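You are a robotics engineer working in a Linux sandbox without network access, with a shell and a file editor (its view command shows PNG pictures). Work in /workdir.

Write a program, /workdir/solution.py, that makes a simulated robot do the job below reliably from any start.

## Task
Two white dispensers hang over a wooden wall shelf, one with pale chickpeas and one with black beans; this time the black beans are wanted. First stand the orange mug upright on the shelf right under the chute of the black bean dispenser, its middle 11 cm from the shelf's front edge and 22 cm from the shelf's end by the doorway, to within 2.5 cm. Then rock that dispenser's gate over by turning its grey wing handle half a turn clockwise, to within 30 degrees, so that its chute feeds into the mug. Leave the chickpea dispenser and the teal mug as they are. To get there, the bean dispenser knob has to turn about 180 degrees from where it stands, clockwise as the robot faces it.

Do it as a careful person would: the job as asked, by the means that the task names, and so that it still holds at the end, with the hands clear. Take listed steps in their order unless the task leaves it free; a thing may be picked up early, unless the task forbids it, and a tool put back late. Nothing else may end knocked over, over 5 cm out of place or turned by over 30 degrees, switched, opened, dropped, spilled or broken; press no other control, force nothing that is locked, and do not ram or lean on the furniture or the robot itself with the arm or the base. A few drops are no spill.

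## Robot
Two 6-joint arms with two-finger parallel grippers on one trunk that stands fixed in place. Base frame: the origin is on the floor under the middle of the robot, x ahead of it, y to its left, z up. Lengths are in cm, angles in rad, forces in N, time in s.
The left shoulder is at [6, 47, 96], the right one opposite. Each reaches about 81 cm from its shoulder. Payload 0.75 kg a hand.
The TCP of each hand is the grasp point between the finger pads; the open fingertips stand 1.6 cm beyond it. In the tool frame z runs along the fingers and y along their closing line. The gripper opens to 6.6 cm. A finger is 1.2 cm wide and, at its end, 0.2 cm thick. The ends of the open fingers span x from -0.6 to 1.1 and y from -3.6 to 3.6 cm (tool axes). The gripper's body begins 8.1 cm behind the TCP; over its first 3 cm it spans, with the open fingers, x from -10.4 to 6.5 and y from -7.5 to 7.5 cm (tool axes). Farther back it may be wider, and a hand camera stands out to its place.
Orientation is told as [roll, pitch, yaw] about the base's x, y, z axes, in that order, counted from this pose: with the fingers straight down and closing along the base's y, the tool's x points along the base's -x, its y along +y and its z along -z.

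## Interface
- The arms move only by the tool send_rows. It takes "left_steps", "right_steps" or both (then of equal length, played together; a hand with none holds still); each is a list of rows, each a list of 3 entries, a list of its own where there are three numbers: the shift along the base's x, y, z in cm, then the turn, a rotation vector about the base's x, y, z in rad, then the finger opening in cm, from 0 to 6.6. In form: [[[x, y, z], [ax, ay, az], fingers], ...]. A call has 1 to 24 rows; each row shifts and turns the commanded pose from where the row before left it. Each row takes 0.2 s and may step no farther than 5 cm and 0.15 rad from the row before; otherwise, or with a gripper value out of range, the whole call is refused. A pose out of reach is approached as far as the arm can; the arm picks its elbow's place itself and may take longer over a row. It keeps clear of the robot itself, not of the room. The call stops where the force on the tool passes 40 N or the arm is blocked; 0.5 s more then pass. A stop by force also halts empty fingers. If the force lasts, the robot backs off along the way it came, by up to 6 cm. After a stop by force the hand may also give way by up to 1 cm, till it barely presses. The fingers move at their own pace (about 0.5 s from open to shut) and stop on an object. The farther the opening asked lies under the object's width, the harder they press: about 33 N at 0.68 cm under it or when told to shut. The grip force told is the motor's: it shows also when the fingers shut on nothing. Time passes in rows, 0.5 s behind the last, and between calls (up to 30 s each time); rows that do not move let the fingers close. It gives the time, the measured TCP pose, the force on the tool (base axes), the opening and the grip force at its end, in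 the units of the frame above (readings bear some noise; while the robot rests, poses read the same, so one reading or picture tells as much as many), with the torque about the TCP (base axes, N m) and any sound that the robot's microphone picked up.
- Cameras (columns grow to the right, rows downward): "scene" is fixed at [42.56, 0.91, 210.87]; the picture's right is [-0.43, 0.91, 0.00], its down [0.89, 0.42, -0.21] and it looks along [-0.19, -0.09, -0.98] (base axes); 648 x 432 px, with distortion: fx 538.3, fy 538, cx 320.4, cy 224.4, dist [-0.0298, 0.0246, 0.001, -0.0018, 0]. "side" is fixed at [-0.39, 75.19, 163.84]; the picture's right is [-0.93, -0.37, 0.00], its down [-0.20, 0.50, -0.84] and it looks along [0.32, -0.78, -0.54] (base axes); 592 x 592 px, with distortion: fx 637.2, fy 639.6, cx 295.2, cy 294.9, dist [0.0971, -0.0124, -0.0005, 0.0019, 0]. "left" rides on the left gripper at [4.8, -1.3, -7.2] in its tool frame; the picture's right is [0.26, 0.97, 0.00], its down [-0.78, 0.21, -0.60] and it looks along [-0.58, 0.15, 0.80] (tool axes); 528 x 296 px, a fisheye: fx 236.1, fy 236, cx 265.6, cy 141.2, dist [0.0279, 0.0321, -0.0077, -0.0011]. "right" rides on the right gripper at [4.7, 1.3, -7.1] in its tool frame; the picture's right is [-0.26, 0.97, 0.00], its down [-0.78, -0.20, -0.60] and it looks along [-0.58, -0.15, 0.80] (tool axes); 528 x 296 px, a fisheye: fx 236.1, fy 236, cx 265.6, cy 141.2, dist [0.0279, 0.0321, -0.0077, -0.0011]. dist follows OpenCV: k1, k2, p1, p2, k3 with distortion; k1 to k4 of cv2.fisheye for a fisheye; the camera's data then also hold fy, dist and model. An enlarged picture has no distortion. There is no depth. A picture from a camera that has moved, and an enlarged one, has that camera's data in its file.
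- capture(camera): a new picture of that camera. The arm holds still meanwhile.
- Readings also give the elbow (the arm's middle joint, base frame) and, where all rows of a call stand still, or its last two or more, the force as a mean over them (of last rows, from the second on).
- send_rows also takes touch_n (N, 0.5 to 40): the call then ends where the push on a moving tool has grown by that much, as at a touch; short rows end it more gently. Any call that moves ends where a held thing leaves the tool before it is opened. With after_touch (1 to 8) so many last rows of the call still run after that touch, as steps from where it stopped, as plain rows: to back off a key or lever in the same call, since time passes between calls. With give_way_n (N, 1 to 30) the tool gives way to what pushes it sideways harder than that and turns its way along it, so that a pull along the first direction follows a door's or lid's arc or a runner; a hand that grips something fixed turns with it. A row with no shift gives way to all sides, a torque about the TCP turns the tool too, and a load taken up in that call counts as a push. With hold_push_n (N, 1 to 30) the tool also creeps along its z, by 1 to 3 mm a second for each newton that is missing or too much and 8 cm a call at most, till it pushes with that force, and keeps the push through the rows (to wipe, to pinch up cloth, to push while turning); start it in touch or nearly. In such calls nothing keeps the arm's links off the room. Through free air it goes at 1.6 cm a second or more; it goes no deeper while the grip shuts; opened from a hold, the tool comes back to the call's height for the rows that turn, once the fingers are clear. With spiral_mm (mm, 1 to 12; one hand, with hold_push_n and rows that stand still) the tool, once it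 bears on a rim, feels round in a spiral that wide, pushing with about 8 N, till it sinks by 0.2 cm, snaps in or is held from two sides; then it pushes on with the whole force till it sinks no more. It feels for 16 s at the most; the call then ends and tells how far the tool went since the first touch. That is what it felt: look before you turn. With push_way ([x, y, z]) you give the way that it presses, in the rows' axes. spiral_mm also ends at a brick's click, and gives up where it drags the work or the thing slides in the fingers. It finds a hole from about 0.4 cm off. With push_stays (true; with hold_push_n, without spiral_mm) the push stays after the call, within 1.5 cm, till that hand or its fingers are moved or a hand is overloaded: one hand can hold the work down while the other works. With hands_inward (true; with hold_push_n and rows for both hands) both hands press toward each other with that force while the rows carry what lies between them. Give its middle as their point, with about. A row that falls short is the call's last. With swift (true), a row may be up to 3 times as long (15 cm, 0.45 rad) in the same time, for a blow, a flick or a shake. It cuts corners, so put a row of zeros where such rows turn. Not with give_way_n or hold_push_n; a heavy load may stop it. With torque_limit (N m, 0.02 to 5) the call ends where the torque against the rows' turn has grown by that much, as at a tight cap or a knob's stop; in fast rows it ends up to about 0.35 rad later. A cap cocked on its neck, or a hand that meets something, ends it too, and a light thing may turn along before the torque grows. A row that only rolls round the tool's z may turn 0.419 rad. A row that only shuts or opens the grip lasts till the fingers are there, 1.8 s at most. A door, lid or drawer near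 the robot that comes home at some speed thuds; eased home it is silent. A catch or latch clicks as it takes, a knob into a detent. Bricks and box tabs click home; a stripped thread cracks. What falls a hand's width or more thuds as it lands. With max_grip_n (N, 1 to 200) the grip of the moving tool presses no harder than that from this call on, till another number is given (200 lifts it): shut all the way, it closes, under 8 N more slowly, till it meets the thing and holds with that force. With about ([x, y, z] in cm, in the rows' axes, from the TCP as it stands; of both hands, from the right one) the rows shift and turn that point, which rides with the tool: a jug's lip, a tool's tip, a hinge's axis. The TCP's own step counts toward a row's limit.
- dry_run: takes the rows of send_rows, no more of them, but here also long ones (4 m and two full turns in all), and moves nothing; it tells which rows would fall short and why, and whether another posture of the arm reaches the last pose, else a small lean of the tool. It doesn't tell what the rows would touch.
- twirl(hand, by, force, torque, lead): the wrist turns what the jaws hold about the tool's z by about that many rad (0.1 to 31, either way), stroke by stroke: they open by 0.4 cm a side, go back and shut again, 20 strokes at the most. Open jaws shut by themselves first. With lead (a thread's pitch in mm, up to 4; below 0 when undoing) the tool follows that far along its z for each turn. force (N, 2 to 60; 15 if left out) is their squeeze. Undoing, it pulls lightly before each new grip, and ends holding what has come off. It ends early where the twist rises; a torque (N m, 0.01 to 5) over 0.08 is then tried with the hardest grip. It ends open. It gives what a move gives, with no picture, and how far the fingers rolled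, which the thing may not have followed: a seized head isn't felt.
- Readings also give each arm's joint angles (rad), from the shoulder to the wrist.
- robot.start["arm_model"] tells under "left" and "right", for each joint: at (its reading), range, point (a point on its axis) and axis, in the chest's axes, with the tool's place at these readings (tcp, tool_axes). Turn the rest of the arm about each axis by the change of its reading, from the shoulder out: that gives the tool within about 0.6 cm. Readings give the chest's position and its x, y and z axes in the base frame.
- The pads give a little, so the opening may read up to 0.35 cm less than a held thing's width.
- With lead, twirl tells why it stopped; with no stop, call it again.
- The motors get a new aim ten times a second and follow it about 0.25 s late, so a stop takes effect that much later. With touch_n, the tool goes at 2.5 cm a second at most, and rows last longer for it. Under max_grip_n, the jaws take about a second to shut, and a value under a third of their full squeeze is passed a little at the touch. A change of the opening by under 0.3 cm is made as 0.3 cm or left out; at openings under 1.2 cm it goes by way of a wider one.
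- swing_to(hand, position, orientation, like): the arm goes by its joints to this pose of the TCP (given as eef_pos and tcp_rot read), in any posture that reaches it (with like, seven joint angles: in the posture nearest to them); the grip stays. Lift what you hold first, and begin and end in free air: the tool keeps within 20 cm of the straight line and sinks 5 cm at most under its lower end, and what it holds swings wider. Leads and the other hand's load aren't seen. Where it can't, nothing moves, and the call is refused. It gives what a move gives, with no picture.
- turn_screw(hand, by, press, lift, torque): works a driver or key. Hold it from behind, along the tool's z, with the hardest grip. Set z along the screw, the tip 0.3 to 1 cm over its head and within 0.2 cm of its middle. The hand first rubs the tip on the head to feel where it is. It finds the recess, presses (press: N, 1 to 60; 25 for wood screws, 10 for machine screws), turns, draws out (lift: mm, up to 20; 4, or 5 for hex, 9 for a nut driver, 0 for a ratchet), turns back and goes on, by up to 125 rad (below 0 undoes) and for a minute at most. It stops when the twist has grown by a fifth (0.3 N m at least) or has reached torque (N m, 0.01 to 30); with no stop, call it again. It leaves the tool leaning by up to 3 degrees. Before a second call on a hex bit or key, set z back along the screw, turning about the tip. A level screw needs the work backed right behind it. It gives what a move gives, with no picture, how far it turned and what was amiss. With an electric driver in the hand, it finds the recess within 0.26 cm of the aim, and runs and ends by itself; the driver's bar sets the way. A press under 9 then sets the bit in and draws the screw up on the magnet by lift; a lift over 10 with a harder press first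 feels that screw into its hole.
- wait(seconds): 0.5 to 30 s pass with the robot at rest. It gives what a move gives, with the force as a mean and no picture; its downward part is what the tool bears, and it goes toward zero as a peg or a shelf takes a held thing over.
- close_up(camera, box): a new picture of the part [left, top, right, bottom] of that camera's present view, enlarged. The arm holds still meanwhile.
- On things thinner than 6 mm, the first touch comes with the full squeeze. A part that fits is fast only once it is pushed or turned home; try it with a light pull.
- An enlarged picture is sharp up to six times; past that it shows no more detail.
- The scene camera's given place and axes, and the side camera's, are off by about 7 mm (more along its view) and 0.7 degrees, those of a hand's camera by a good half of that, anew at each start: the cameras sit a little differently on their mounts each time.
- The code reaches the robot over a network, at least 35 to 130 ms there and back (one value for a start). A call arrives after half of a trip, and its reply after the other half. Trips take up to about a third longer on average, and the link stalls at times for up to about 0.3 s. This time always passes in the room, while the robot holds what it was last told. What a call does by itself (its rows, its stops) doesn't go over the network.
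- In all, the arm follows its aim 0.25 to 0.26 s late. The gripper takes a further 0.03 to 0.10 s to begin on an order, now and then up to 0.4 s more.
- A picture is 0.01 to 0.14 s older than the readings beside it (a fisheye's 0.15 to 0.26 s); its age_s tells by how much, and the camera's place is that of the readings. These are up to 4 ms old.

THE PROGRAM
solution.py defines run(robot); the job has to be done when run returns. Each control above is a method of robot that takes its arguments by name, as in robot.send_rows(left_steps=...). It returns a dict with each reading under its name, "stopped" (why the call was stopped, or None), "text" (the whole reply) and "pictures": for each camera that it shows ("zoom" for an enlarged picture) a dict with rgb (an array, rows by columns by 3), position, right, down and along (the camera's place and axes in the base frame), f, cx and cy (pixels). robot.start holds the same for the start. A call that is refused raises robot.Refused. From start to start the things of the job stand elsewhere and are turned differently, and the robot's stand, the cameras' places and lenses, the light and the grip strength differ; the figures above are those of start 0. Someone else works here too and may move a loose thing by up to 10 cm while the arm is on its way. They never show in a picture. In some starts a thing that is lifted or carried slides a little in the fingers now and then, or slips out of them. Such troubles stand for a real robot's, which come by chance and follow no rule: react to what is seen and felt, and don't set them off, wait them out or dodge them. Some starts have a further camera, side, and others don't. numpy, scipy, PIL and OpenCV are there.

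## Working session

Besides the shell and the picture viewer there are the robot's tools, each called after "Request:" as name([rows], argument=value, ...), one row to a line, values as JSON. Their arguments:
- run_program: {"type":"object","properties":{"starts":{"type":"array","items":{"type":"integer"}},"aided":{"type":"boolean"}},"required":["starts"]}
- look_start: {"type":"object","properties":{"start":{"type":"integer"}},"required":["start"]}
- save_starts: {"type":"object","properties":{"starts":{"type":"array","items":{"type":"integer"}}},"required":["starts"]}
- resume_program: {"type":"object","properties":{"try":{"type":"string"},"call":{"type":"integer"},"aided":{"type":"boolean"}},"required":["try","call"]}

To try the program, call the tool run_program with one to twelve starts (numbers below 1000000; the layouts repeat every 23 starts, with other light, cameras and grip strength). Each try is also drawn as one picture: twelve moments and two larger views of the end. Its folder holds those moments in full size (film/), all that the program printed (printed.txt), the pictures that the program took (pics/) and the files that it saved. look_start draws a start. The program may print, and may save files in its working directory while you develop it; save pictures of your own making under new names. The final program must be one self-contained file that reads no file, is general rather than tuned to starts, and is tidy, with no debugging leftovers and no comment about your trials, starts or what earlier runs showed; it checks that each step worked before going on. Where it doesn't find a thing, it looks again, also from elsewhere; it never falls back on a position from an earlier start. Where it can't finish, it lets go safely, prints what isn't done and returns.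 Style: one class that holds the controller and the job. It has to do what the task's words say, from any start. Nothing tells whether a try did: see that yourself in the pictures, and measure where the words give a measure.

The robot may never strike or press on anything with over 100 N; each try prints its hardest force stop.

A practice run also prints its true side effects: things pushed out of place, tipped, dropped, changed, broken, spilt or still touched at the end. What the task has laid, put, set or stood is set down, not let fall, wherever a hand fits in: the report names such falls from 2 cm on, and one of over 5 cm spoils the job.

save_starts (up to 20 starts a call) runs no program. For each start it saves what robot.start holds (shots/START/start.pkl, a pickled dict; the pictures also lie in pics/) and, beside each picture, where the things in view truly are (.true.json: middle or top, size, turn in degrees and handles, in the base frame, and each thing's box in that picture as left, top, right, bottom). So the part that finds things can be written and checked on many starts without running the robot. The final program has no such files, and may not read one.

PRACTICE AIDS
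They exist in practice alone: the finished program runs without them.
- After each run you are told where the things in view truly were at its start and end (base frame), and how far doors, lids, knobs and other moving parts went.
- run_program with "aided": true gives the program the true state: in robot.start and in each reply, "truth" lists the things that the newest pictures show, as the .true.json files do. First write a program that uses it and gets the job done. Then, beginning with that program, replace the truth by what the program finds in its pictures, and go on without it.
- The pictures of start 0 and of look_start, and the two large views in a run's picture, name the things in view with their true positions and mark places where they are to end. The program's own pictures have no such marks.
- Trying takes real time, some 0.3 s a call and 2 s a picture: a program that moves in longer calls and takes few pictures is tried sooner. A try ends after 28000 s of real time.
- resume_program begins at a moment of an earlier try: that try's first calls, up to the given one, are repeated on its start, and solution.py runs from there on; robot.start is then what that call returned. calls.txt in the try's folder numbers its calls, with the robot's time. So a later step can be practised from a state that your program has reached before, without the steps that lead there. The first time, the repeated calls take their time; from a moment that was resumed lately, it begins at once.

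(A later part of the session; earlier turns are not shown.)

```bash
cd /workdir && sed -n 420,790p main.py
```

```text
    def loosen(self, name, spread):
        self.covariance[SLOT[name], SLOT[name]] += np.diag(np.square(spread))

    @staticmethod
    def shelf_pose(state):
        *position, yaw = state[SLOT['shelf']]
        return rigid(spin(Z, yaw), position)

    @staticmethod
    def arm_errors(state, hand):
        """The joints' offsets and the tool's displacement."""
        arm = state[SLOT[hand + '_arm']]
        return arm[:6], rigid(position=arm[6:]) @ nudge(state[SLOT[hand + '_sway']])

    def mug(self, mug='orange'):
        """Where the mug's foot is and which way its handle points."""
        x, y, yaw = self.state[SLOT[mug]]
        return np.array([x, y, 0]), yaw

    def tool(self, joints=None):
        """Where the working hand truly is, now or at these readings."""
        offsets, shift = self.arm_errors(self.state, self.hand)
        joints = self.joints() if joints is None else joints
        return inv(self.shelf_pose(self.state)) @ tool_pose(self.hand, joints + offsets) @ shift

    def postures(self, hand, pose):
        """The readings at which a hand truly has this pose."""
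        offsets, shift = self.arm_errors(self.state, hand)
        return inverse(hand, self.shelf_pose(self.state) @ pose @ inv(shift)) - offsets

    def placings(self, state, view):
        """The pose of each thing in the camera's frame."""
        poses = {'base': np.eye(4), 'shelf': self.shelf_pose(state)}
        for mug in MUGS:
            x, y, yaw = state[SLOT[mug]]
            poses[mug] = poses['shelf'] @ rigid(spin(Z, yaw), (x, y, 0))
        camera = view.pose @ nudge(state[SLOT[view.name]])
        if view.name in SIDE:
            offsets, shift = self.arm_errors(state, view.name)
            poses['fingers'] = tool_pose(view.name, view.joints + offsets) @ shift
            camera = poses['fingers'] @ camera
        to_camera = inv(camera)
        return {thing: to_camera @ pose for thing, pose in poses.items()}

    # ------------------------------------------------------------ Fitting the model to a picture

    def parts(self, thing, view):
        if thing in MUGS:
            return mug_parts(thing) if thing in self.oriented else mug_parts(thing)[:1]
        return shelf_parts() if thing == 'shelf' else finger_parts(view.opening)

    def outline(self, state, view, things):
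        """For each part of the things, the points of its contour that should show as an edge, with their normals."""
        poses, drawn = self.placings(state, view), []
        for thing in things if 'fingers' in things else sorted({*things, *self.placed, 'shelf'}):
            for part in self.parts(thing, view):
                line = contour(view, part.cloud, poses[thing])
                if line:
                    backdrop = np.ptp(part.cloud[:, 1]) > SPACING
                    drawn.append(((backdrop, norm(apply(poses[thing], part.cloud.mean(0)))), thing, part, *line))
        drawn.sort(key=lambda item: item[0], reverse=True)
        pad = 80
        layers = np.zeros(np.add(view.hidden.shape, 2 * pad), np.uint8)
        colours, corner = np.array([-1] + [item[2].colour for item in drawn]), np.array(layers.shape[::-1])
        for layer, (*_, pixels, _) in enumerate(drawn, 1):
            cv2.fillPoly(layers, [np.rint((pixels.clip(-4000, 4000) + pad) * 8).astype(np.int32)], layer, shift=3)
        for layer, (_, thing, part, points, pixels, normals) in enumerate(drawn, 1):
            if part.fitted and thing in things:
                column, row = np.rint(pixels + pad + np.multiply.outer([-1.5, 2, 4], normals)).astype(int).T
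                inner, *outer = layers[row.clip(0, corner[1] - 1), column.clip(0, corner[0] - 1)].T
                keep = ((pixels + pad > 5) & (pixels + pad < corner - 5)).all(1)
                keep &= (inner >= layer) & (colours[inner] == part.colour)
                for behind in outer:
                    is_disc = thing == 'shelf' and part.colour == DARK
                    keep &= (behind < layer) & (colours[behind] == WHITE if is_disc else colours[behind] != part.colour)
                yield thing, part.colour, points[keep], normals[keep]

    def edges(self, state, view, things):
        """The things' edges in the picture, and how their pixels move with the state."""
        names, colours, clouds, normals = zip(*self.outline(state, view, things))

        def seen_at(some_state):
            poses = self.placings(some_state, view)
            return np.vstack([apply(poses[name], cloud) for name, cloud in zip(names, clouds)])

        points, counts = seen_at(state), [len(cloud) for cloud in clouds]
        pixels = project(view, points)
        slope = np.zeros((*pixels.shape, len(state)))
        for name in SLOT:
            if name in ('shelf', *things) or name.startswith(view.name):
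                for i in range(len(state))[SLOT[name]]:
                    slope[..., i] = (project(view, seen_at(state + 1e-4 * np.eye(len(state))[i])) - pixels) / 1e-4
        return Edges(pixels, np.vstack(normals), np.repeat(colours, counts), slope, norm(points, axis=1),
                     np.repeat(names, counts) == things[0])

    def search_edges(self, view, edges, root, offset, scale, first):
        """Sample states round an offset (in spreads; root turns it into a state) for the best contrast at the edges."""
        pick = self.rng.permutation(len(edges.pixels))[:250]
        pixels, normals, colour, slope = (field[pick] for field in edges[:4])
        _, sizes, ways = np.linalg.svd(np.einsum('mi,min->mn', normals, slope @ root), full_matrices=False)
        ways = ways[:max(1, (sizes > 0.4 * len(pick) ** 0.5).sum())]
        slope, mean, spread = slope @ root @ ways.T, np.zeros(len(ways)), np.eye(len(ways)) * scale ** 2
        for count in (2000 if first else 400, 400, 400, 400):
            trials = np.vstack([mean, self.rng.multivariate_normal(mean, spread, count)])
            shift = np.einsum('mik,tk->tmi', slope, trials)
            reach = np.clip(0.3 * (shift * normals).sum(-1).std(0), 2, 8)[:, None] * normals
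            contrast = np.tanh(sample(view, colour, pixels + shift - reach) - sample(view, colour, pixels + shift + reach))
            score = 60 * np.nansum(contrast, 1) / max(np.isfinite(contrast).sum(1).mean(), 20)
            best = trials[np.argsort(0.5 * np.square(offset + trials @ ways).sum(1) - score)[:30]]
            mean, spread = best[:10].mean(0), 1.3 * np.atleast_2d(np.cov(best.T)) + 1e-8 * np.eye(len(ways))
        return offset + mean @ ways

    @staticmethod
    def measure_edges(view, edges, reach):
        """For each edge point: how far off the picture's edge is, its weight, whether it is seen and whether it fits."""
        offsets = np.arange(-reach - 1.5, reach + 1.6, 0.5)
        pixels = edges.pixels[:, None] + offsets[:, None] * edges.normals[:, None]
        profile = sample(view, edges.colour[:, None], pixels, smooth=True)
        seen = np.isfinite(profile).all(1)
        drop, offsets = np.nan_to_num(profile[:, :-6] - profile[:, 6:]), offsets[3:-3]
        peak = (drop * np.exp(-0.5 * (offsets / reach) ** 2)).argmax(1)
        height = drop[np.arange(len(peak)), peak]
        crest = np.maximum(drop - 0.6 * height[:, None], 0) * (np.abs(offsets - offsets[peak, None]) <= 2) + 1e-9
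        miss, noise = crest @ offsets / crest.sum(1), np.hypot(0.7, 0.06 * view.picture['f'] / edges.depth)
        weight = seen * np.clip(height - 0.15, 0, 0.5) / 3 / (noise ** 2 + (2 * miss / reach) ** 2)
        return miss, weight, seen, seen & (height > 0.3) & (np.abs(miss) < 2 * noise)

    def study(self, view, *things):
        """Fit the things to a view. The estimate is updated only if the first of them fits well."""
        root, offset = np.linalg.cholesky(self.covariance), np.zeros(len(self.state))
        for scale in (1.2, 0.6, 0.3):
            edges = self.edges(self.state + root @ offset, view, things)
            if len(edges.pixels) < 12:
                return False
            offset = self.search_edges(view, edges, root, offset, scale, first=scale > 1)
        for reach in (5, 4, 3, 3):
            edges = self.edges(self.state + root @ offset, view, things)
            miss, weight, seen, fits = self.measure_edges(view, edges, reach)
            rows = np.einsum('mi,min->mn', edges.normals, edges.slope) @ root
            gain = inv(np.eye(len(offset)) + rows.T * weight @ rows)
            offset = gain @ (rows.T * weight @ (miss + rows @ offset))
        if fits[edges.first].sum() < max(20, 0.55 * seen[edges.first].sum()):
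            return False
        self.state, self.covariance = self.state + root @ offset, root @ gain @ root.T
        return True

    # ------------------------------------------------------------ Finding things

    def masked(self, view):
        """A hand camera's view without the fingers and the dark rim of the lens."""
        row, column = np.indices(view.hidden.shape)
        rim = np.hypot(column - view.picture['cx'], row - view.picture['cy']) > 0.495 * view.hidden.shape[1]
        view.hidden = rim | silhouette(view, finger_parts(view.opening), self.placings(self.state, view)['fingers'])
        return view

    def look(self, camera):
        """A fresh view. A hand camera is first let come to rest and is checked against its fingers."""
        if camera in SIDE:
            self.order(self.robot.wait, seconds=0.5)
        self.order(self.robot.capture, camera=camera)
        view = make_view(camera, self.reading['pictures'][camera], self.reading)
        if camera in SIDE:
            self.loosen(camera + '_sway', 0.4 * np.array(SWAY))
            self.study(view, 'fingers')
            self.lens[camera] = self.masked(view)
        return view

    def close_ups(self):
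        """Enlarged views of the shelf from the fixed cameras that have it in sight."""
        views = []
        for camera in self.fixed:
            whole = make_view(camera, self.robot.start['pictures'][camera], self.reading)
            corners = apply(self.placings(self.state, whole)['shelf'], block((-13, 9), (-18, 52), (0, 26)))
            pixels = project(whole, corners).clip(0, whole.hidden.shape[::-1]).astype(int)
            if np.ptp(pixels, axis=0).min() > 60:
                self.order(self.robot.close_up, camera=camera, box=[*pixels.min(0).tolist(), *pixels.max(0).tolist()])
                views.append(make_view(camera, self.reading['pictures']['zoom'], self.reading))
        return views

    def place_shelf(self, views):
        """Search the room for the shelf with its dispensers."""
        colours, pairs = landmarks()
        spots = grid(np.arange(25, 85, 2), np.arange(-90, 60, 2), [SHELF_HEIGHT])
        yaws = np.radians(np.arange(-90, 91, 5))
        score = np.zeros((len(yaws), len(spots)))
        for view, (i, yaw) in itertools.product(views, enumerate(yaws)):
            points = apply(self.placings(self.state, view)['base'], (pairs @ spin(Z, yaw).T)[:, None] + spots[:, None])
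            inner, outer = sample(view, colours, project(view, points))
            score[i] += np.nansum(np.tanh(inner - outer), 1)
        i, j = np.unravel_index(score.argmax(), score.shape)
        self.reset('shelf', [*spots[j], yaws[i]])
        return any([self.study(view, 'shelf') for view in views])

    def place_mug(self, mug, views):
        """Search the shelf for a patch of the mug's colour and size; keep the old estimate if there is none."""
        spots = grid(np.arange(-10, 5.1, 0.7), np.arange(-20, 48, 0.7), [4.25])
        score, around = np.zeros(len(spots)), np.radians(np.arange(0, 360, 20))[:, None, None]
        for view in views:
            pose = self.placings(self.state, view)['shelf']
            ray = unit(spots - inv(pose)[:3, 3])
            across = unit(np.cross(ray, Z))
            up = np.cross(across, ray)
            up *= 4.25 * np.abs(up[:, 2:]) + 4.4 * np.abs(ray[:, 2:])
            ring = 4.4 * across * np.cos(around) + up * np.sin(around)
            for size, weight in ((0.3, 0.5), (0.6, 1), (0.85, 1), (1.3, -1)):
                score += weight * np.maximum(tinted(view, mug, apply(pose, spots + size * ring)), 0).mean(0)
        if score.max() < 0.4:
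            return False
        before = self.state.copy(), self.covariance.copy(), set(self.oriented)
        self.reset(mug, [*spots[score.argmax(), :2], 0])
        self.oriented.discard(mug)
        if not any([self.study(view, mug) for view in views]):
            self.state, self.covariance, self.oriented = before
            return False
        self.placed.add(mug)
        return True

    def handle_evidence(self, mug, views):
        """Directions all round the mug, from the one believed on, and the share of a handle that shows in each."""
        spot, yaw = self.mug(mug)
        yaws, score = yaw + np.radians(np.arange(0, 360, 6)), np.zeros(60)
        for view in views:
            poses = self.placings(self.state, view)
            hidden = silhouette(view, mug_parts(mug)[:1], poses[mug]) | silhouette(view, shelf_parts()[2:], poses['shelf'])
            tint = np.tanh(2 * view.maps[COLOUR[mug]]) * ~(hidden | view.hidden)
            lines = np.rint(project(view, apply(poses['shelf'] @ rigid(spin(Z, yaws), spot), HANDLE))).astype(np.int32)
            thickness = round(view.picture['f'] / norm(poses[mug][:3, 3]))
            tints = [tint[cv2.polylines(np.zeros(tint.shape, np.uint8), [line], False, 1, thickness) > 0] for line in lines]
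            score += np.array([np.maximum(some, 0.3 * some).sum() for some in tints]) / max(*map(len, tints), 10 * thickness)
        return yaws, (2 * score + np.roll(score, 1) + np.roll(score, -1)) / 4

    def orient_mug(self, mug, views):
        yaws, score = self.handle_evidence(mug, views)
        if score.max() < 0.2:
            return False
        self.oriented.add(mug)
        self.reset(mug, [*self.mug(mug)[0][:2], yaws[score.argmax()]], [0.8, 0.8, 0.15])
        for view in views:
            self.study(view, mug)
        return True

    def follow_mug(self, mug, views):
        """Refine a mug's estimate. Tells whether the views show the mug and its handle about where they were."""
        self.loosen(mug, [0.3, 0.3, 0.025])
        if mug not in self.oriented or not self.study(views[-1], mug, 'shelf'):
            return False
        _, score = self.handle_evidence(mug, views)
        return score[0] > max(score.max(), 0) - 0.2

    def observe(self, mug, views):
        """Follow a mug, or else search for it. Tells whether it was seen and its handle is known."""
        return self.follow_mug(mug, views) or self.place_mug(mug, views) and self.orient_mug(mug, views)

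    def forget_mug(self):
        self.placed.discard('orange')
        self.oriented.discard('orange')

    def in_sight(self, hand, poses, points):
        """The share of the points that a hand's camera would see from each of these poses."""
        view = self.lens[hand]
        return np.isfinite(sample(view, WHITE, project(view, apply(inv(poses @ view.pose), points)))).mean(-1)

    def mug_points(self):
        """Points that a good view of the orange mug takes in; all over the shelf while its place isn't known."""
        if 'orange' not in self.placed:
            return grid([-9, 4], np.arange(-15, 41, 5), [4])
        spot, yaw = self.mug()
        points = np.vstack([drum((5, 0), (5, 9))[::4], grid([8.4], [-1.2, 1.2], [2, 4.5, 7])])
        return apply(rigid(spin(Z, yaw), spot), points)

    # ------------------------------------------------------------ Clearances

    def distance(self, points, mugs=('teal',)):
        """Distance to the furniture and to these mugs, allowing for what isn't known of them."""
        gaps = [to_furniture(points)]
        for mug in mugs:
            spot, yaw = self.mug(mug)
            if mug in self.oriented:
                gaps += [to_drum(points, spot, 4.5, (0, 8.5)), to_drum(points, spot + 6.4 * heading(yaw), 1.8, (1.5, 7.7))]
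            elif mug in self.placed:
                gaps += [to_drum(points, spot, 8.2, (0, 8.5))]
            elif mug == 'orange':
                gaps += [to_box(points, (-14, 9), (-22, 50), (0, 8.5))]
        return np.min(gaps, 0)

    def hand_room(self, poses, opening, mugs=('teal',)):
        centres, radii = hand_balls(opening)
        return (self.distance(apply(poses, centres), mugs) - radii).min(-1)

    def mug_room(self, spots, yaws):
        return np.minimum(self.distance(spots + 7.2 * Z) - 4.5, self.distance(spots + 6.7 * heading(yaws) + 5 * Z) - 1.5)

    def arm_room(self, joints):
        """How clear the working arm is of the room and of the robot's trunk in these postures."""
        shelf, poses, (centres, radii) = self.shelf_pose(self.state), self.tool(joints), hand_balls(self.opening)
        elbow, wrist, _ = forward(self.hand, joints)
        forearm = np.stack([elbow + share * (wrist - elbow) for share in np.linspace(0, 0.9, 6)], -2)
        balls = apply(shelf @ poses, centres)
        trunk = np.minimum(to_box(balls, (-25, 20), (-62, 62), (0, 84)), to_drum(balls, shoulder(self.hand), 9, (0, 104)))
        return np.min([self.hand_room(poses, self.opening, MUGS), (trunk - radii).min(-1),
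                       self.distance(apply(inv(shelf), forearm), MUGS).min(-1) - 4.5], 0)

    # ------------------------------------------------------------ Planning

    def options(self, spots, steps, azimuths):
        """For each hold, hand and branch: the (spot, azimuth) pairs that it reaches and the costs between them.

        Spot 0 is where the mug stands and spot 1 is the goal, where only the handle can be held.
        """
        for hold in HOLDS:
            places = np.repeat(spots[:, None], len(azimuths), 1)
            places[1] -= BULGE / 2 * heading(azimuths + hold.bearing * STEP)
            pose = holding(hold, places, azimuths)
            poses = np.array([pose, rigid(position=LIFT * Z) @ pose, drawn_back(pose, 5)])
            joints = np.array([self.postures(hand, poses) for hand in SIDE])
            able = usable(joints, 0.02).all(2) & (np.ptp(joints, axis=2).max(-1) < 1.2)
            able[:, :, 1] &= hold.by_handle
            some, tight = able.any((0, 1)), np.full(places.shape[:2], np.inf)
            tight[some] = tightness(self.hand_room(poses[:, some], hold.opening).min(0))
            bearings = [hold.bearing] if hold.by_handle else range(hold.bearing + 3, hold.bearing + 22)
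            for (h, hand), branch in itertools.product(enumerate(SIDE), (0, 1)):
                s, a = np.nonzero(able[h, branch] & np.isfinite(tight))
                if len(s):
                    q = joints[h, branch, 0, s, a]
                    strain = tight[s, a] + 2 * np.maximum(0.95 - q[:, 2], 0) + 2 * ~usable(q)
                    costs = (1 + hold.risk + 0.15 * self.failures[hold] ** 2 + strain[:, None] + strain
                             + 0.02 * np.abs(a[:, None] - a) + 0.005 * norm(spots[s, None] - spots[s], axis=-1))
                    costs[np.abs(q[:, None] - q).max(-1) > 2.2] = np.inf
                    ends = np.c_[places[s, a, :2], azimuths[a]]
                    for bearing in bearings:
                        yield (hand, branch, hold), s, (steps[a] + bearing) % 24, ends, costs

    def stages(self):
        """The grips open from where the mug stands, cheapest first, each costed all the way to the goal."""
        here, yaw = self.mug()
        now, steps = round(yaw / STEP), np.arange(-8, 9)
        spots = np.vstack([here, GOAL, grid([FRONT, -1.5], np.arange(-8, 21, 4), [0])])
        options = list(self.options(spots, steps, yaw + (steps - now) * STEP))
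        free = self.mug_room(np.repeat(spots[:, None], 24, 1), yaw + (np.arange(24) - now) * STEP) > 1.5
        free[0] = False
        remaining = np.full(free.shape, np.inf)      # cost to the goal, by spot and direction of the handle
        remaining[1] = 0
        for _ in range(3):
            later = np.where(free, remaining, np.inf)
            for _, s, direction, _, costs in options:
                np.minimum.at(remaining, (s, direction), (costs + later[s, direction]).min(1))
        later, stages = np.where(free, remaining, np.inf), []
        for grip, s, direction, ends, costs in options:
            for start in np.flatnonzero((s == 0) & (direction == now % 24)):
                total = costs[start] + later[s, direction] + 0.4 * (grip[0] != self.hand)
                stages += [Stage(total[end], *grip, ends[start], ends[end])
                           for end in np.argsort(total)[:6] if np.isfinite(total[end])]
        return sorted(stages, key=lambda stage: stage.cost)

    def carriage(self, stage):
        """The roomiest way to carry out a stage, as rows of (x, y, azimuth), and the cost of its tightest part."""
        start, end, ways = stage.start, stage.end, []
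        for slide, swivel, pull in itertools.product(((0, 1), (0.33, 0.67)), ((0.33, 0.67), (0, 1), (0, 0), (1, 1)),
                                                     (0, 0.5, 1)):
            via = start + np.c_[slide, slide, swivel] * (end - start)
            via[:, 0] += pull * np.minimum(FRONT - via[:, 0], 0)
            knots = np.vstack([start, via, end])
            ways.append([np.interp(np.linspace(0, 3, 19), range(4), column) for column in knots.T])
        ways = np.swapaxes(ways, 1, 2)
        spots, azimuths = ways * [1, 1, 0], ways[..., 2]
        poses = holding(stage.hold, spots + LIFT * Z, azimuths)
        joints = self.postures(stage.hand, poses)[stage.branch]
        mug_room = self.mug_room(spots, self.mug()[1] + azimuths - start[2])
        able = (usable(joints, 0).all(1) & (np.abs(np.diff(joints, axis=1)).max((1, 2)) < 0.7)
                & (mug_room.min(1) > min(1.5, mug_room[0, 0] - 0.1)))
```

```bash
cd /workdir && sed -n 790,1135p main.py
```

```text
                & (mug_room.min(1) > min(1.5, mug_room[0, 0] - 0.1)))
        if not able.any():
            return None, np.inf
        room = np.minimum(self.hand_room(poses[able], 1.0), ROOM + 1)
        best = (room.min(1) + 0.1 * room.mean(1) - 0.01 * norm(np.diff(spots[able], axis=1), axis=-1).sum(1)).argmax()
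        return ways[able][best], tightness(room[best].min())

    def plan(self):
        """The next stage on the cheapest way to the goal."""
        best, lowest = None, np.inf
        for stage in self.stages()[:150]:
            if stage.cost < lowest:
                cost = stage.cost + 0.5 * self.carriage(stage)[1]
                if cost < lowest:
                    best, lowest = stage, cost
        if best is None:
            raise RuntimeError('no grip gets the mug from where it stands to the chute')
        return best

    def viewpoint(self, tried):
        """A posture in free air that sees the mug and the dispensers and differs from those tried."""
        count, uniform, points = 4000, self.rng.uniform, self.mug_points()
        y = points[:, 1].mean()
        targets = np.c_[np.full(count, -3), uniform(-4, 4, count) + uniform(0, 1, count) * y, uniform(12, 28, count)]
        poses = aim(targets, uniform(-0.9, 0.9, count), uniform(1.0, 1.65, count), np.pi)
        poses, dispenser = drawn_back(poses, uniform(12, 26, count)), grid([-4.5, 8], [-4, 4], [15, 24])
        worth = sum(weight * self.in_sight(self.hand, poses, some)
                    for weight, some in ((2, points), (1, dispenser), (0.5, dispenser + SPACING * Y)))
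        joints = self.postures(self.hand, poses)
        worth = worth - 0.08 * np.abs(joints - self.joints()).sum(-1) - 0.02 * norm(poses[:, :3, 3] - [-4, y / 2, 12], axis=1)
        for posture in tried:
            worth -= np.maximum(0, 1 - np.abs(joints - posture).sum(-1) / 1.6)
        able = usable(joints)
        joints = joints[able][np.argsort(-worth[able])[:300]]
        joints = joints[self.arm_room(joints) > 7]
        if not len(joints):
            raise RuntimeError('the arm has no free place to look from')
        return joints[0]

    def plan_turn(self):
        """Hand, branch and poses of the stroke that turns the wing handle farthest toward the half turn."""
        angles, leans = np.linspace(self.turned, np.pi, 37), np.radians([0, -6, 6, -12, 12])
        best, highest = None, -np.inf
        for hand, regrip, azimuth, pitch in itertools.product(SIDE, (0, np.pi), leans, leans):
            poses = about_wing(angles) @ aim(WING, azimuth, np.pi / 2 + pitch, regrip)
            before = drawn_back(poses[0], 6)
            joints = self.postures(hand, np.array([before, drawn_back(poses[0], 3), *poses]))
            able = usable(joints, 0.04)[:, 1:] & (np.abs(np.diff(joints, axis=1)).max(-1) < 0.6) & usable(joints[:, :1])
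            for branch, count in enumerate(able.cumprod(1).sum(1) - 1):
                if count > 6:
                    worth = (3 * angles[count - 1] + 2 * self.in_sight(hand, before, self.mug_points())
                             - 4 * np.hypot(azimuth, pitch) - 0.6 * (hand != self.hand))
                    if worth > highest:
                        best, highest = (hand, branch, poses[:count]), worth
        if best is None:
            raise RuntimeError('no arm reaches the wing handle')
        return best

    # ------------------------------------------------------------ Moving the working arm

    def joints(self):
        return joints_of(self.reading, self.hand)

    def play(self):
        """How far each joint's command has to be ahead, either way, before the joint follows against its friction."""
        reach = norm((forward(self.hand, self.joints())[1] - shoulder(self.hand))[:2])
        return np.array([2, 3.5 + 0.35 * reach, 7, 2, 3, 2]) / 1000

    def order(self, control, **arguments):
        """Call a control and keep its readings. Tells why it was stopped, if it was."""
        before, self.reading = self.reading, {**self.reading, **control(**arguments)}
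        if self.hand:
            moved, play = self.joints() - joints_of(before, self.hand), self.play()
            self.lead = np.where(np.abs(moved) > 0.004, np.sign(moved) * play, (self.lead - moved).clip(-play, play))
            self.lead *= not self.reading['stopped']
        return self.reading['stopped']

    def width(self):
        return self.reading[self.hand + '_grip_width']

    def grip(self, opening):
        if opening != self.opening:
            self.opening = opening
            self.order(self.robot.send_rows, **{self.hand + '_steps': [[[0, 0, 0], [0, 0, 0], opening]]})

    def send(self, rows, **options):
        for first in range(0, len(rows), 24):
            if self.order(self.robot.send_rows, **{self.hand + '_steps': rows[first:first + 24]}, **options):
                raise RuntimeError(self.reading['stopped'])

    def rows(self, start, end, fewest=4):
        """Rows from one posture to another. They ease in and out, so that the soft joints don't overshoot."""
        count = fewest + int(np.abs(end - start) @ [2, 2, 1.5, 1, 1, 1] / 0.07)
        shares = (1 - np.cos(np.linspace(0, np.pi, count + 1)[:, None])) / 2
        poses = tool_pose(self.hand, start + shares * (end - start))
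        return [[shift.tolist(), twist.tolist(), self.opening] for shift, twist in map(difference, poses, poses[1:])]

    def posture_for(self, pose):
        return min(self.postures(self.hand, pose), key=lambda posture: np.abs(posture - self.joints()).sum())

    def move(self, pose):
        """Take up the joints' play first, so that they all start together, then go to the pose."""
        start, end = self.joints(), self.posture_for(pose)
        lead = np.where(np.abs(end - start) > 0.002, np.sign(end - start) * self.play(), self.lead)
        rows = self.rows(start, start + lead - self.lead, fewest=1) + self.rows(start, end)
        self.lead = lead + end - start
        self.send(rows)

    def miss(self, pose):
        shift, twist = difference(self.tool(), pose)
        return norm(shift) + 5 * norm(twist)

    def glide(self, pose, stride=2.5):
        """Go straight to a pose in strides, each of which makes up for what the soft joints lagged."""
        start, count = self.tool(), int(self.miss(pose) / stride) + 1
        for share in np.arange(1, count + 1) / count:
            self.move(between(start, pose, share))
        if self.miss(pose) > 0.45:
            self.move(pose)

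    def route(self, start, goal):
        """Postures that lead from one to another by straight joint moves through free air."""
        shares, ramp = np.linspace(0, 1, 21)[:, None], np.linspace(-0.5, 7.5, 21)
        first, last = self.arm_room(np.array([start, goal]))
        needed, best, most = np.minimum(6, np.r_[first + ramp, last + ramp[::-1]]), None, -2.5
        for scatter in np.linspace(0, 0.9, 200):
            detour = self.rng.normal([0, -0.5, 0.3, 0, 0, 0], [0.7, 0.5, 0.5, 1, 1, 1])
            via = np.clip((start + goal) / 2 + scatter * detour, LOW + 0.1, HIGH - 0.1)
            spare = (self.arm_room(np.vstack([start + shares * (via - start), via + shares * (goal - via)])) - needed).min()
            if spare > most:
                best, most = [start, via, goal] if scatter else [start, goal], spare
            if most >= 0:
                break
        if best is None:
            raise RuntimeError('the arm has no free way')
        return best

    def swing(self, goal):
        """Go to a posture, in hops short enough to keep to the route."""
        route = self.route(self.joints(), goal)
        for start, end in zip(route, route[1:]):
            hops = int(np.abs((end - start) * [2, 2, 2, 1, 1, 0.5]).max() / 1.3) + 1
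            for joints in np.linspace(start, end, hops + 1)[1:]:
                pose = tool_pose(self.hand, joints)
                angles = Rotation.from_matrix(pose[:3, :3] @ DOWN).as_euler('xyz')
                try:
                    if self.order(self.robot.swing_to, hand=self.hand, position=pose[:3, 3].tolist(),
                                  orientation=angles.tolist(), like=np.insert(joints, 2, 0).tolist()):
                        raise RuntimeError(self.reading['stopped'])
                except self.robot.Refused:
                    self.send(self.rows(self.joints(), joints))
        self.reset(self.hand + '_sway', 0)

    def use(self, hand):
        """Make this the working hand, or none; the other one goes back to where it began."""
        if self.hand not in (None, hand):
            self.grip(OPEN)
            self.swing(self.home[self.hand])
        self.hand = hand

    # ------------------------------------------------------------ The job

    def find_scene(self):
        """Find the shelf and the mugs with the fixed cameras, or else with the hands' cameras turned inward."""
        for cameras, turns in ((['scene'], 0), (self.fixed, 0), ([*self.fixed, *SIDE], 0), ([*self.fixed, *SIDE], 6)):
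            if turns:
                self.order(self.robot.send_rows, **{hand + '_steps': [[[0, 0, 0], [0, 0, 0.1 * side], OPEN]] * turns
                                                    for hand, side in SIDE.items()})
            if self.place_shelf([self.look(camera) for camera in cameras]):
                break
        else:
            raise RuntimeError('the shelf with the dispensers was not found')
        views = [view for view in self.close_ups() if self.study(view, 'shelf')]
        for mug in MUGS if views else ():
            self.observe(mug, views)

    def survey(self, hand):
        """Look from one free place after another until the arm is calibrated and the mug and its handle are seen."""
        self.use(hand)
        self.grip(OPEN)
        tried = []
        for _ in range(5):
            tried.append(self.viewpoint(tried))
            self.swing(tried[-1])
            view = self.look(hand)
            if not self.study(view, 'shelf'):
                self.reset(hand + '_arm', 0)
                self.sightings[hand] = 0
                continue
            self.sightings[hand] += 1
            self.observe('teal', [view])
            if self.observe('orange', [view]) or self.observe('orange', [*self.close_ups(), view]):
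                if self.sightings[hand] >= 2:
                    return
        raise RuntimeError('the orange mug and its handle were not seen')

    def mug_at_goal(self):
        """Whether the mug's axis and the middle of its whole outline are both well within the tolerance."""
        spot, yaw = self.mug()
        off = max(norm(spot - GOAL), norm(spot + BULGE * heading(yaw) - GOAL))
        return 'orange' in self.oriented and off < (2.3 if self.turned else 1.9)

    def approach(self, stage):
        """Swing to a place well short of the grip from which the camera sees the mug. Gives the strides still to go."""
        near = drawn_back(holding(stage.hold, stage.start * [1, 1, 0], stage.start[2]), 4.5)
        up, back, tilt = grid([-3, 0, 2, 4, 6], [2, 5, 8], [-0.15, 0, 0.25]).T
        poses = near @ rigid(spin(Y, tilt), np.c_[up, 0 * up, -back])
        joints, last = (self.postures(self.hand, some)[stage.branch] for some in (poses, near))
        self.grip(OPEN)
        halfway = self.hand_room(self.tool((joints + last) / 2), stage.hold.opening, MUGS)
        worth = (3 * self.in_sight(self.hand, poses, self.mug_points()) + 0.2 * back - 0.5 * np.abs(joints - last).sum(1)
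                 + np.minimum(self.arm_room(joints), 4) + np.minimum(halfway, ROOM) - 9 * ~usable(joints))
        self.swing(joints[worth.argmax()])
        return int(self.miss(near) / 2.5) + 1

    def take(self, stage, strides):
        """Close in on the mug, with a look before each stride, and grip it. Gives the stage as it truly starts."""
        hold, (planned_spot, planned_yaw) = stage.hold, self.mug()
        for back, left in [(4.5, left) for left in range(strides, 0, -1)] + [(2.2, 1), (0, 1)]:
            seen = self.follow_mug('orange', [self.look(self.hand)])
            spot, yaw = self.mug()
            if not seen or norm(spot - planned_spot) > 1.5 or abs(wrapped(yaw - planned_yaw)) > STEP:
                raise RuntimeError('the mug is not where it was')
            azimuth = stage.start[2] + wrapped(yaw - planned_yaw) * hold.by_handle
            self.grip(hold.opening)
            self.glide(between(self.tool(), drawn_back(holding(hold, spot, azimuth), back), 1 / left), 1.2 + back / 2)
        self.grip(0)
        if not (0.6 if hold.by_handle else 0.1) < self.width() < 1.7:
            raise RuntimeError('the fingers missed the mug')
        return stage._replace(start=np.r_[spot[:2], azimuth])

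    def carry(self, stage):
        """Lift the held mug and carry it low over the shelf."""
        way, _ = self.carriage(stage)
        if way is None:
            raise RuntimeError('there is no way to carry the mug')
        poses = holding(stage.hold, way * [1, 1, 0] + LIFT * Z, way[:, 2])
        for pose in poses[::2]:
            self.glide(pose)
        self.reset('orange', [*way[-1, :2], self.mug()[1] + way[-1, 2] - way[0, 2]], [0.8, 0.8, 0.2])

    def release(self, hold):
        """Lower the mug, if it is held, till it stands on the shelf; open the fingers and draw back."""
        with suppress(RuntimeError):
            for _ in range(6):
                above = self.tool()[2, 3] - holding(hold, GOAL, 0.0)[2, 3]
                if self.opening or self.width() < 0.1 or above < 0.15:
                    break
                self.move(rigid(position=-min(above, 0.7) * Z) @ self.tool())
        self.grip(max(self.opening, hold.opening))
        self.glide(drawn_back(self.tool(), 6), 1.6)

    def move_mug(self):
        """Do the next stage toward the chute, or first calibrate the arm that it needs."""
        stage = self.plan()
        if self.sightings[stage.hand] < 2:
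            self.survey(stage.hand)
            return
        self.use(stage.hand)
        strides = self.approach(stage)
        try:
            self.carry(self.take(stage, strides))
        except RuntimeError:
            self.failures[stage.hold] += 1
            raise
        finally:
            self.release(stage.hold)
        self.grip(OPEN)
        if not self.follow_mug('orange', [self.look(self.hand)]):
            self.forget_mug()

    def turn_wing(self):
        """Grip the wing handle, make sure that the mug stands under the chute, and turn."""
        hand, branch, poses = self.plan_turn()
        if self.sightings[hand] < 2:
            self.survey(hand)
            return
        self.use(hand)
        self.grip(OPEN)
        self.swing(self.postures(hand, drawn_back(poses[0], 6))[branch])
        try:
            for back in (3, 0):
                if not self.study(self.look(hand), 'shelf'):
                    raise RuntimeError('the dispenser is not where it was expected')
                self.glide(drawn_back(poses[0], back), 1.6)
            view = self.look(hand)
            seen = self.observe('orange', [view]) or self.observe('orange', [*self.close_ups(), view])
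            if not (seen and self.mug_at_goal()):
                raise RuntimeError('the mug is not under the chute')
            self.grip(0)
            self.stroke(self.turned + norm(difference(poses[0], poses[-1])[1]))
        finally:
            self.grip(OPEN)
            self.glide(drawn_back(self.tool(), 6))
        self.survey(hand)

    def stroke(self, goal):
        """Turn the gripped wing on to this angle. The hand gives way, so that the wing's own axis leads it."""
        for _ in range(10):
            if not 0.6 < self.width() < 1.7:
                raise RuntimeError('the wing handle is not between the fingers')
            if goal - self.turned < 0.05:
                return
            start = self.tool()
            rows = self.rows(self.joints(), self.posture_for(about_wing(min(goal - self.turned, 2 * STEP)) @ start))
            try:
                self.send([[[0, 0, 0], twist, 0] for _, twist, _ in rows], give_way_n=3)
            finally:
                self.turned += difference(start, self.tool())[1][0] * (self.width() > 0.6)

    def work(self):
        self.find_scene()
        for _ in range(ROUNDS):
            try:
                if 'orange' not in self.oriented:
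                    shelf = self.shelf_pose(self.state)[:3, 3]
                    self.survey(self.hand or min(SIDE, key=lambda hand: norm(shoulder(hand) - shelf)))
                elif not self.mug_at_goal():
                    self.move_mug()
                elif self.turned < TURN_ENOUGH:
                    self.turn_wing()
                else:
                    return
            except RuntimeError as trouble:
                print(f'Looking again: {trouble}.')
                self.forget_mug()

    def run(self):
        try:
            self.work()
            self.use(None)
        except (RuntimeError, self.robot.Refused) as trouble:
            print(f'Stopped: {trouble}.')
        if not self.mug_at_goal():
            print('Not done: the orange mug is not known to stand under the bean chute.')
        if self.turned < TURN_ENOUGH:
            print(f'Not done: the wing handle has turned {np.degrees(self.turned):.0f} of 180 degrees.')


def run(robot):
    BeanJob(robot).run()
```

```bash
cd /workdir && cat dev.py off.py t15.py t16.py; cat mk.sh ev.py; ls
```

```text
# ---- dev hooks
import time
np.set_printoptions(precision=2,suppress=True,linewidth=200)
def overlay(view, dbg, text='', size=(528,296)):
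    im = (255 * (view.picture['rgb'][:, :, ::-1] / 255.) ** .6).astype(np.uint8)
    im[view.hidden] = im[view.hidden] * .7 + np.array([60, 0, 40])
    sc=min(size[0]/im.shape[1],size[1]/im.shape[0]); im = cv2.resize(im, None, fx=sc, fy=sc, interpolation=cv2.INTER_AREA)
    if dbg:
        for p, s, g in zip(dbg[0].pixels, dbg[1][2], dbg[1][3]):
            c = tuple(np.rint(((p + .5) * sc - .5) * 8).astype(int)); cv2.circle(im, c, 8, (0, 255, 0) if g else (0, 0, 255) if s else (255, 128, 0), -1, cv2.LINE_AA, 3)
    cv2.putText(im, text, (5, 18), 0, .55, (0, 255, 255), 2)
    return im
def sheet(ims, cols, out):
    if not ims: return
    h = max(i.shape[0] for i in ims); w = max(i.shape[1] for i in ims); c = np.zeros((h * -(-len(ims) // cols), w * cols, 3), np.uint8)
    for k, i in enumerate(ims): c[k // cols * h:k // cols * h + i.shape[0], k % cols * w:k % cols * w + i.shape[1]] = i
    cv2.imwrite(out, c)
def tell(st):
    h = st.hold
    return f"{st.cost:.1f} {st.hand[0].upper()}{st.branch} {'h' if h.by_handle else 'rim'}{h.bearing * 15 - 180 * h.by_handle}/{np.degrees(h.pitch):.0f}{'f' if h.roll else 'n'} {np.degrees(st.start[2]):.0f}>{np.degrees(st.end[2]):.0f}@{st.end[0]:.0f},{st.end[1]:.0f}"
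class Dev(BeanJob):
    def __init__(s,robot):
        s.moves=[];s.ims=[];s.lines=[];s.dbg=None;s.low=9;s.fmax=0
        BeanJob.__init__(s,robot)
    def log(s,*a,loud=False):
        t=' '.join(str(k) for k in a);s.lines.append(f"{s.reading['time']:.0f}s "+t)
        if loud: print(t)
    def m(s,mug='orange'): return str(s.state[SLOT[mug]]*[1,1,57.3])+('' if mug in s.oriented else '?' if mug in s.placed else '??')
    def measure_edges(s,view,edges,reach):
        r=BeanJob.measure_edges(view,edges,reach);s.dbg=edges,r;return r
    def study(s,view,*things):
        s.dbg=None;ok=BeanJob.study(s,view,*things)
        q=f"{s.dbg[1][3][s.dbg[0].first].sum()}/{s.dbg[1][2][s.dbg[0].first].sum()}" if s.dbg else '-'
        if things!=('fingers',) or not ok:
            s.log(f'  #{len(s.ims)} study',view.name,*things,q,'ok' if ok else 'FAIL',s.m(things[0]) if things[0] in MUGS else s.state[SLOT['shelf']])
            s.ims.append(overlay(view,s.dbg,f'{len(s.ims)} {things[0]} {q} {"" if ok else "FAIL"}'))
        return ok
    def observe(s,mug,views):
        r=BeanJob.observe(s,mug,views);s.log(' observe',mug,r,s.m(mug));return r
    def follow_mug(s,mug,views):
        r=BeanJob.follow_mug(s,mug,views);s.log(' follow',mug,r,s.m(mug));return r
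    def handle_evidence(s,mug,views):
        y,c=BeanJob.handle_evidence(s,mug,views);s.log('   evidence',mug,f'{c[0]:.2f} max {c.max():.2f} at {np.degrees(y[c.argmax()])%360:.0f}');return y,c
    def order(s,control,**a):
        try: r=BeanJob.order(s,control,**a)
        except Exception as e: s.log('REFUSED',e,s.joints(),np.array(a.get('like',[])),loud=True);raise
        if r: s.log('STOP',r,loud=True)
        if s.hand and 'camera' not in a:
            room=float(s.hand_room(s.tool(),s.width()))
            if not s.at_wing: s.low=min(s.low,room)
            s.fmax=max(s.fmax,norm(s.reading[s.hand+'_contact_force']))
        return r
    at_wing=False
    def plan(s):
        t=time.process_time();st=BeanJob.plan(s);s.log('plan',s.m(),tell(st),f'{time.process_time()-t:.0f}s');return st
    def survey(s,h): s.log('survey',h);BeanJob.survey(s,h)
    def take(s,stage,n):
        s.low=9;s.fmax=0;st=BeanJob.take(s,stage,n);s.log('took',s.m(),tell(stage),'w',s.width(),f'room {s.low:.1f} F {s.fmax:.0f}',loud=True);s.low=9;s.fmax=0;return st
    def release(s,hold):
        w=s.width();BeanJob.release(s,hold);s.log('  released w',w,f'room {s.low:.1f} F {s.fmax:.0f}',loud=True)
    def move(s,pose):
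        a=s.tool();q=s.joints();e=s.posture_for(pose);l=s.lead.copy();pl=s.play();BeanJob.move(s,pose);s.moves.append((q,e,l,pl,s.joints(),s.opening,s.reading['time']));sh,tw=difference(s.tool(),pose);s.log('    move',(pose-a)[:3,3],'miss',sh,f'{np.degrees(norm(tw)):.1f}','w',s.width())
    def plan_turn(s):
        r=BeanJob.plan_turn(s);s.log('turn plan',r[0],r[1],len(r[2]),r[2][0][:3,2],s.postures(r[0],r[2][[0,-1]])[r[1]]);return r
    def send(s,rows,**o):
        BeanJob.send(s,rows,**o)
        if len(rows)>10 and not s.at_wing: s.log('   rows end q',s.joints())
        if s.at_wing: s.log('   wing w',s.width(),'F',s.reading[s.hand+'_contact_force'],'T',s.reading[s.hand+'_torque'],'tcp',s.tool()[:3,3],'q',s.joints())
    def stroke(s,twist):
        s.at_wing=True;s.fmax=0;s.log('wing',s.hand,s.m(),'w',s.width(),s.tool()[:3,3],loud=True)
        try: BeanJob.stroke(s,twist)
        finally: s.at_wing=False;s.log(f'  turned {np.degrees(s.turned):.0f} w',s.width(),f'F {s.fmax:.0f}',loud=True)
def run(robot):
    b=Dev(robot)
    try: b.run()
    finally:
        b.log('end',b.m(),'teal',b.m('teal'),f"{b.reading['time']:.0f}s cpu {time.process_time():.0f}",loud=True)
        import pickle;pickle.dump(b.moves,open('moves.pkl','wb'))
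        open('log.txt','w').write('\n'.join(b.lines)+'\n')
        for k in range(0,len(b.ims),16): sheet(b.ims[k:k+16],4,f'dbg{k//16}.jpg')
import os;os.environ['OMP_NUM_THREADS']=os.environ['OPENBLAS_NUM_THREADS']='1'
exec(open('/workdir/main.py').read()+open('/workdir/dev.py').read())
import lib,sys
from multiprocessing import Pool
def setup(s):
    b=Dev(SimpleNamespace(start=lib.load(s)));o,F=lib.frame(s);yaw=np.arctan2(F[1,0],F[0,0]);b.reset('shelf',[*o,yaw]);th=lib.truth(s)
    for m in MUGS:
        t=th.get(m+' beaker');a=np.radians(t['yaw'])-yaw if t else -1.22
        c=((np.array(t['centre'])-o)@F)[:2] if t else np.array([0.6,{11:22,15:33,12:36,16:24}[s]])
        b.reset(m,[*(c-1.9*heading(a)[:2]),a]);b.placed.add(m);b.oriented.add(m)
    return b
def sim(b,turn=True):
    line=f'{b.m()} ';t0=time.time()
    for i in range(5):
        try: st=b.plan()
        except RuntimeError: line+=' NONE';break
        way,c=b.carriage(st);room=b.hand_room(holding(st.hold,way*[1,1,0],way[:,2]),st.hold.opening)
        line+=' | '+tell(st)+f' r{room[0]:.1f}/{room[-1]:.1f}';o=b.state[SLOT['orange']];o[:]=[*st.end[:2],o[2]+st.end[2]-st.start[2]];b.hand=st.hand
        if b.mug_at_goal():break
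    if turn:
        h,k,P=b.plan_turn();line+=f' || {h[0]}{k} n{len(P)} {P[0][:3,2]} up{P[0][2,0]:.0f}'
    return line+f'  {time.time()-t0:.0f}s'
def first(b,holds=None):
    "best room of any first grip"
    here,yaw=b.mug();now,steps=round(yaw/STEP),np.arange(-8,9);az=yaw+(steps-now)*STEP;best=-9
    for hold in holds or HOLDS:
        bearings=[hold.bearing] if hold.by_handle else range(hold.bearing+3,hold.bearing+22)
        ok=np.any([(steps+k)%24==now%24 for k in bearings],0)
        if not ok.any(): continue
        pose=holding(hold,here,az[ok]);poses=np.array([pose,rigid(position=LIFT*Z)@pose,drawn_back(pose,5)])
        j=np.array([b.postures(h,poses) for h in SIDE]);able=(usable(j,.02).all(2)&(np.ptp(j,axis=2).max(-1)<1.2)).any((0,1))
        if able.any(): best=max(best,b.hand_room(poses[:,able],hold.opening).min(0).max())
    return best
def samples(b,n,seed):
    rng=np.random.default_rng(seed);o=b.state[SLOT['orange']].copy();out=[]
    while len(out)<n:
        p=o[:2]+rng.uniform(4,10)*heading(rng.uniform(0,6.3))[:2];sp=np.r_[p,0]
        if p[0]>-7.5 and b.mug_room(sp,o[2])>0.2: out.append(p)
    return o,out
exec(open('/workdir/off.py').read())
def one(s):
    st=lib.load(s);b=Dev(SimpleNamespace(start=st));v=make_view('scene',st['pictures']['scene'],st)
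    ok=b.place_shelf([v]);q=b.lines[-1].split()[5]
    try: o,F=lib.frame(s)
    except KeyError: o,F=lib.frame(s%23)
    e=b.state[:3]-o;a=np.degrees(b.state[3]-np.arctan2(F[1,0],F[0,0]));m=b.observe('orange',[v]);t=lib.truth(s).get('orange beaker')
    c=((np.array(t['centre'])-o)@F)[:2]-[0,1.9];n,d=map(int,q.split('/'))
    return s,ok,n/d,norm(e),a,m,'orange' in b.placed,norm(b.mug()[0][:2]-c),np.degrees(b.mug()[1]),'side' in st['pictures'],st['pictures']['scene']['rgb'].mean((0,1))
if __name__=='__main__':
    S=sorted(int(x) for x in os.listdir('shots'))
    with Pool(2) as p: R=p.map(one,S,1)
    print(len(R),'fit share',np.percentile([r[2] for r in R],[0,10,50]),'err',np.percentile([r[3] for r in R],[50,100]),'side',sum(r[9] for r in R))
    for r in R:
        if not r[1] or r[2]<.7 or r[3]>3 or not r[6] or r[7]>1.2 or r[5] and abs(r[8]-90)>15: print(*[round(x,2) if isinstance(x,float) else x for x in r])
    print('oriented',sum(r[5] for r in R));L=np.array([r[10] for r in R]);print('dark',[(R[i][0],L[i].round()) for i in np.argsort(L.mean(1))[:4]],'bright',[(R[i][0],L[i].round()) for i in np.argsort(-L.mean(1))[:3]])
    k=L[:,0]/L[:,2];print('warm',[(R[i][0],k[i].round(2)) for i in np.argsort(-k)[:4]],'cold',[(R[i][0],k[i].round(2)) for i in np.argsort(k)[:4]])
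exec(open('/workdir/off.py').read())
def one(s):
    st=lib.load(s)
    try: o,F=lib.frame(s)
    except KeyError: o,F=lib.frame(s%23)
    yaw=np.arctan2(F[1,0],F[0,0]);out=[s]
    for cam in ('scene','side'):
        v=make_view(cam,st['pictures'][cam],st)
        for dy in (0,30,-30):
            b=Dev(SimpleNamespace(start=st));b.reset('shelf',[*(o+F@[1,dy+1,0]),yaw+.03]);b.study(v,'shelf');q=b.lines[-1].split()[5]
            n,d=map(int,q.split('/')) if '/' in q else (0,0);out.append(n/max(d,36))
    colours,pairs=landmarks();b=Dev(SimpleNamespace(start=st));v=make_view('scene',st['pictures']['scene'],st)
    spots = grid(np.arange(25, 85, 2), np.arange(-90, 60, 2), [SHELF_HEIGHT]);yaws = np.radians(np.arange(-90, 91, 5));score = np.zeros((len(yaws), len(spots)))
    for i,y in enumerate(yaws):
        inner,outer=sample(v,colours,project(v,apply(b.placings(b.state,v)['base'],(pairs@spin(Z,y).T)[:,None]+spots[:,None])));score[i]=np.nansum(np.tanh(inner-outer),1)
    near=norm(spots-o,axis=1)<6;t=score[:,near].max();rank=0;f=score[:,~near].max()
    while 1:
        i,j=np.unravel_index(score.argmax(),score.shape)
        if near[j]: break
        rank+=1;score[:,(norm(spots-spots[j],axis=1)<8)&~near]=-99
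    return out+[t,f,rank]
if __name__=='__main__':
    S=sorted(int(x) for x in os.listdir('shots'))
    with Pool(2) as p: R=np.array(p.map(one,S,1))
    print(np.percentile(R[:,1:],[0,5,50,95,100],axis=0));print(R[np.argsort(R[:,7]-R[:,8])[:6]])
#!/bin/sh
cd /workdir; cat main.py dev.py > solution.py
import sys,re,glob
for d in sorted(sum((glob.glob(f'/workdir/runs/{a}*') for a in sys.argv[2:]),[])):
    print('==',d)
    for l in open(d+'/log.txt'):
        if re.search(sys.argv[1],l): print(l.rstrip()[:200])
cov2.pkl
cover.pkl
dev.py
e7.py
e8.py
ev.py
lib.py
main.py
mk.sh
off.py
old
pics
runs
shots
solution.py
src
start0
t10.py
t11.py
t12.py
t13.py
t14.py
t15.py
t16.py
t8.py
t9.py
v
```

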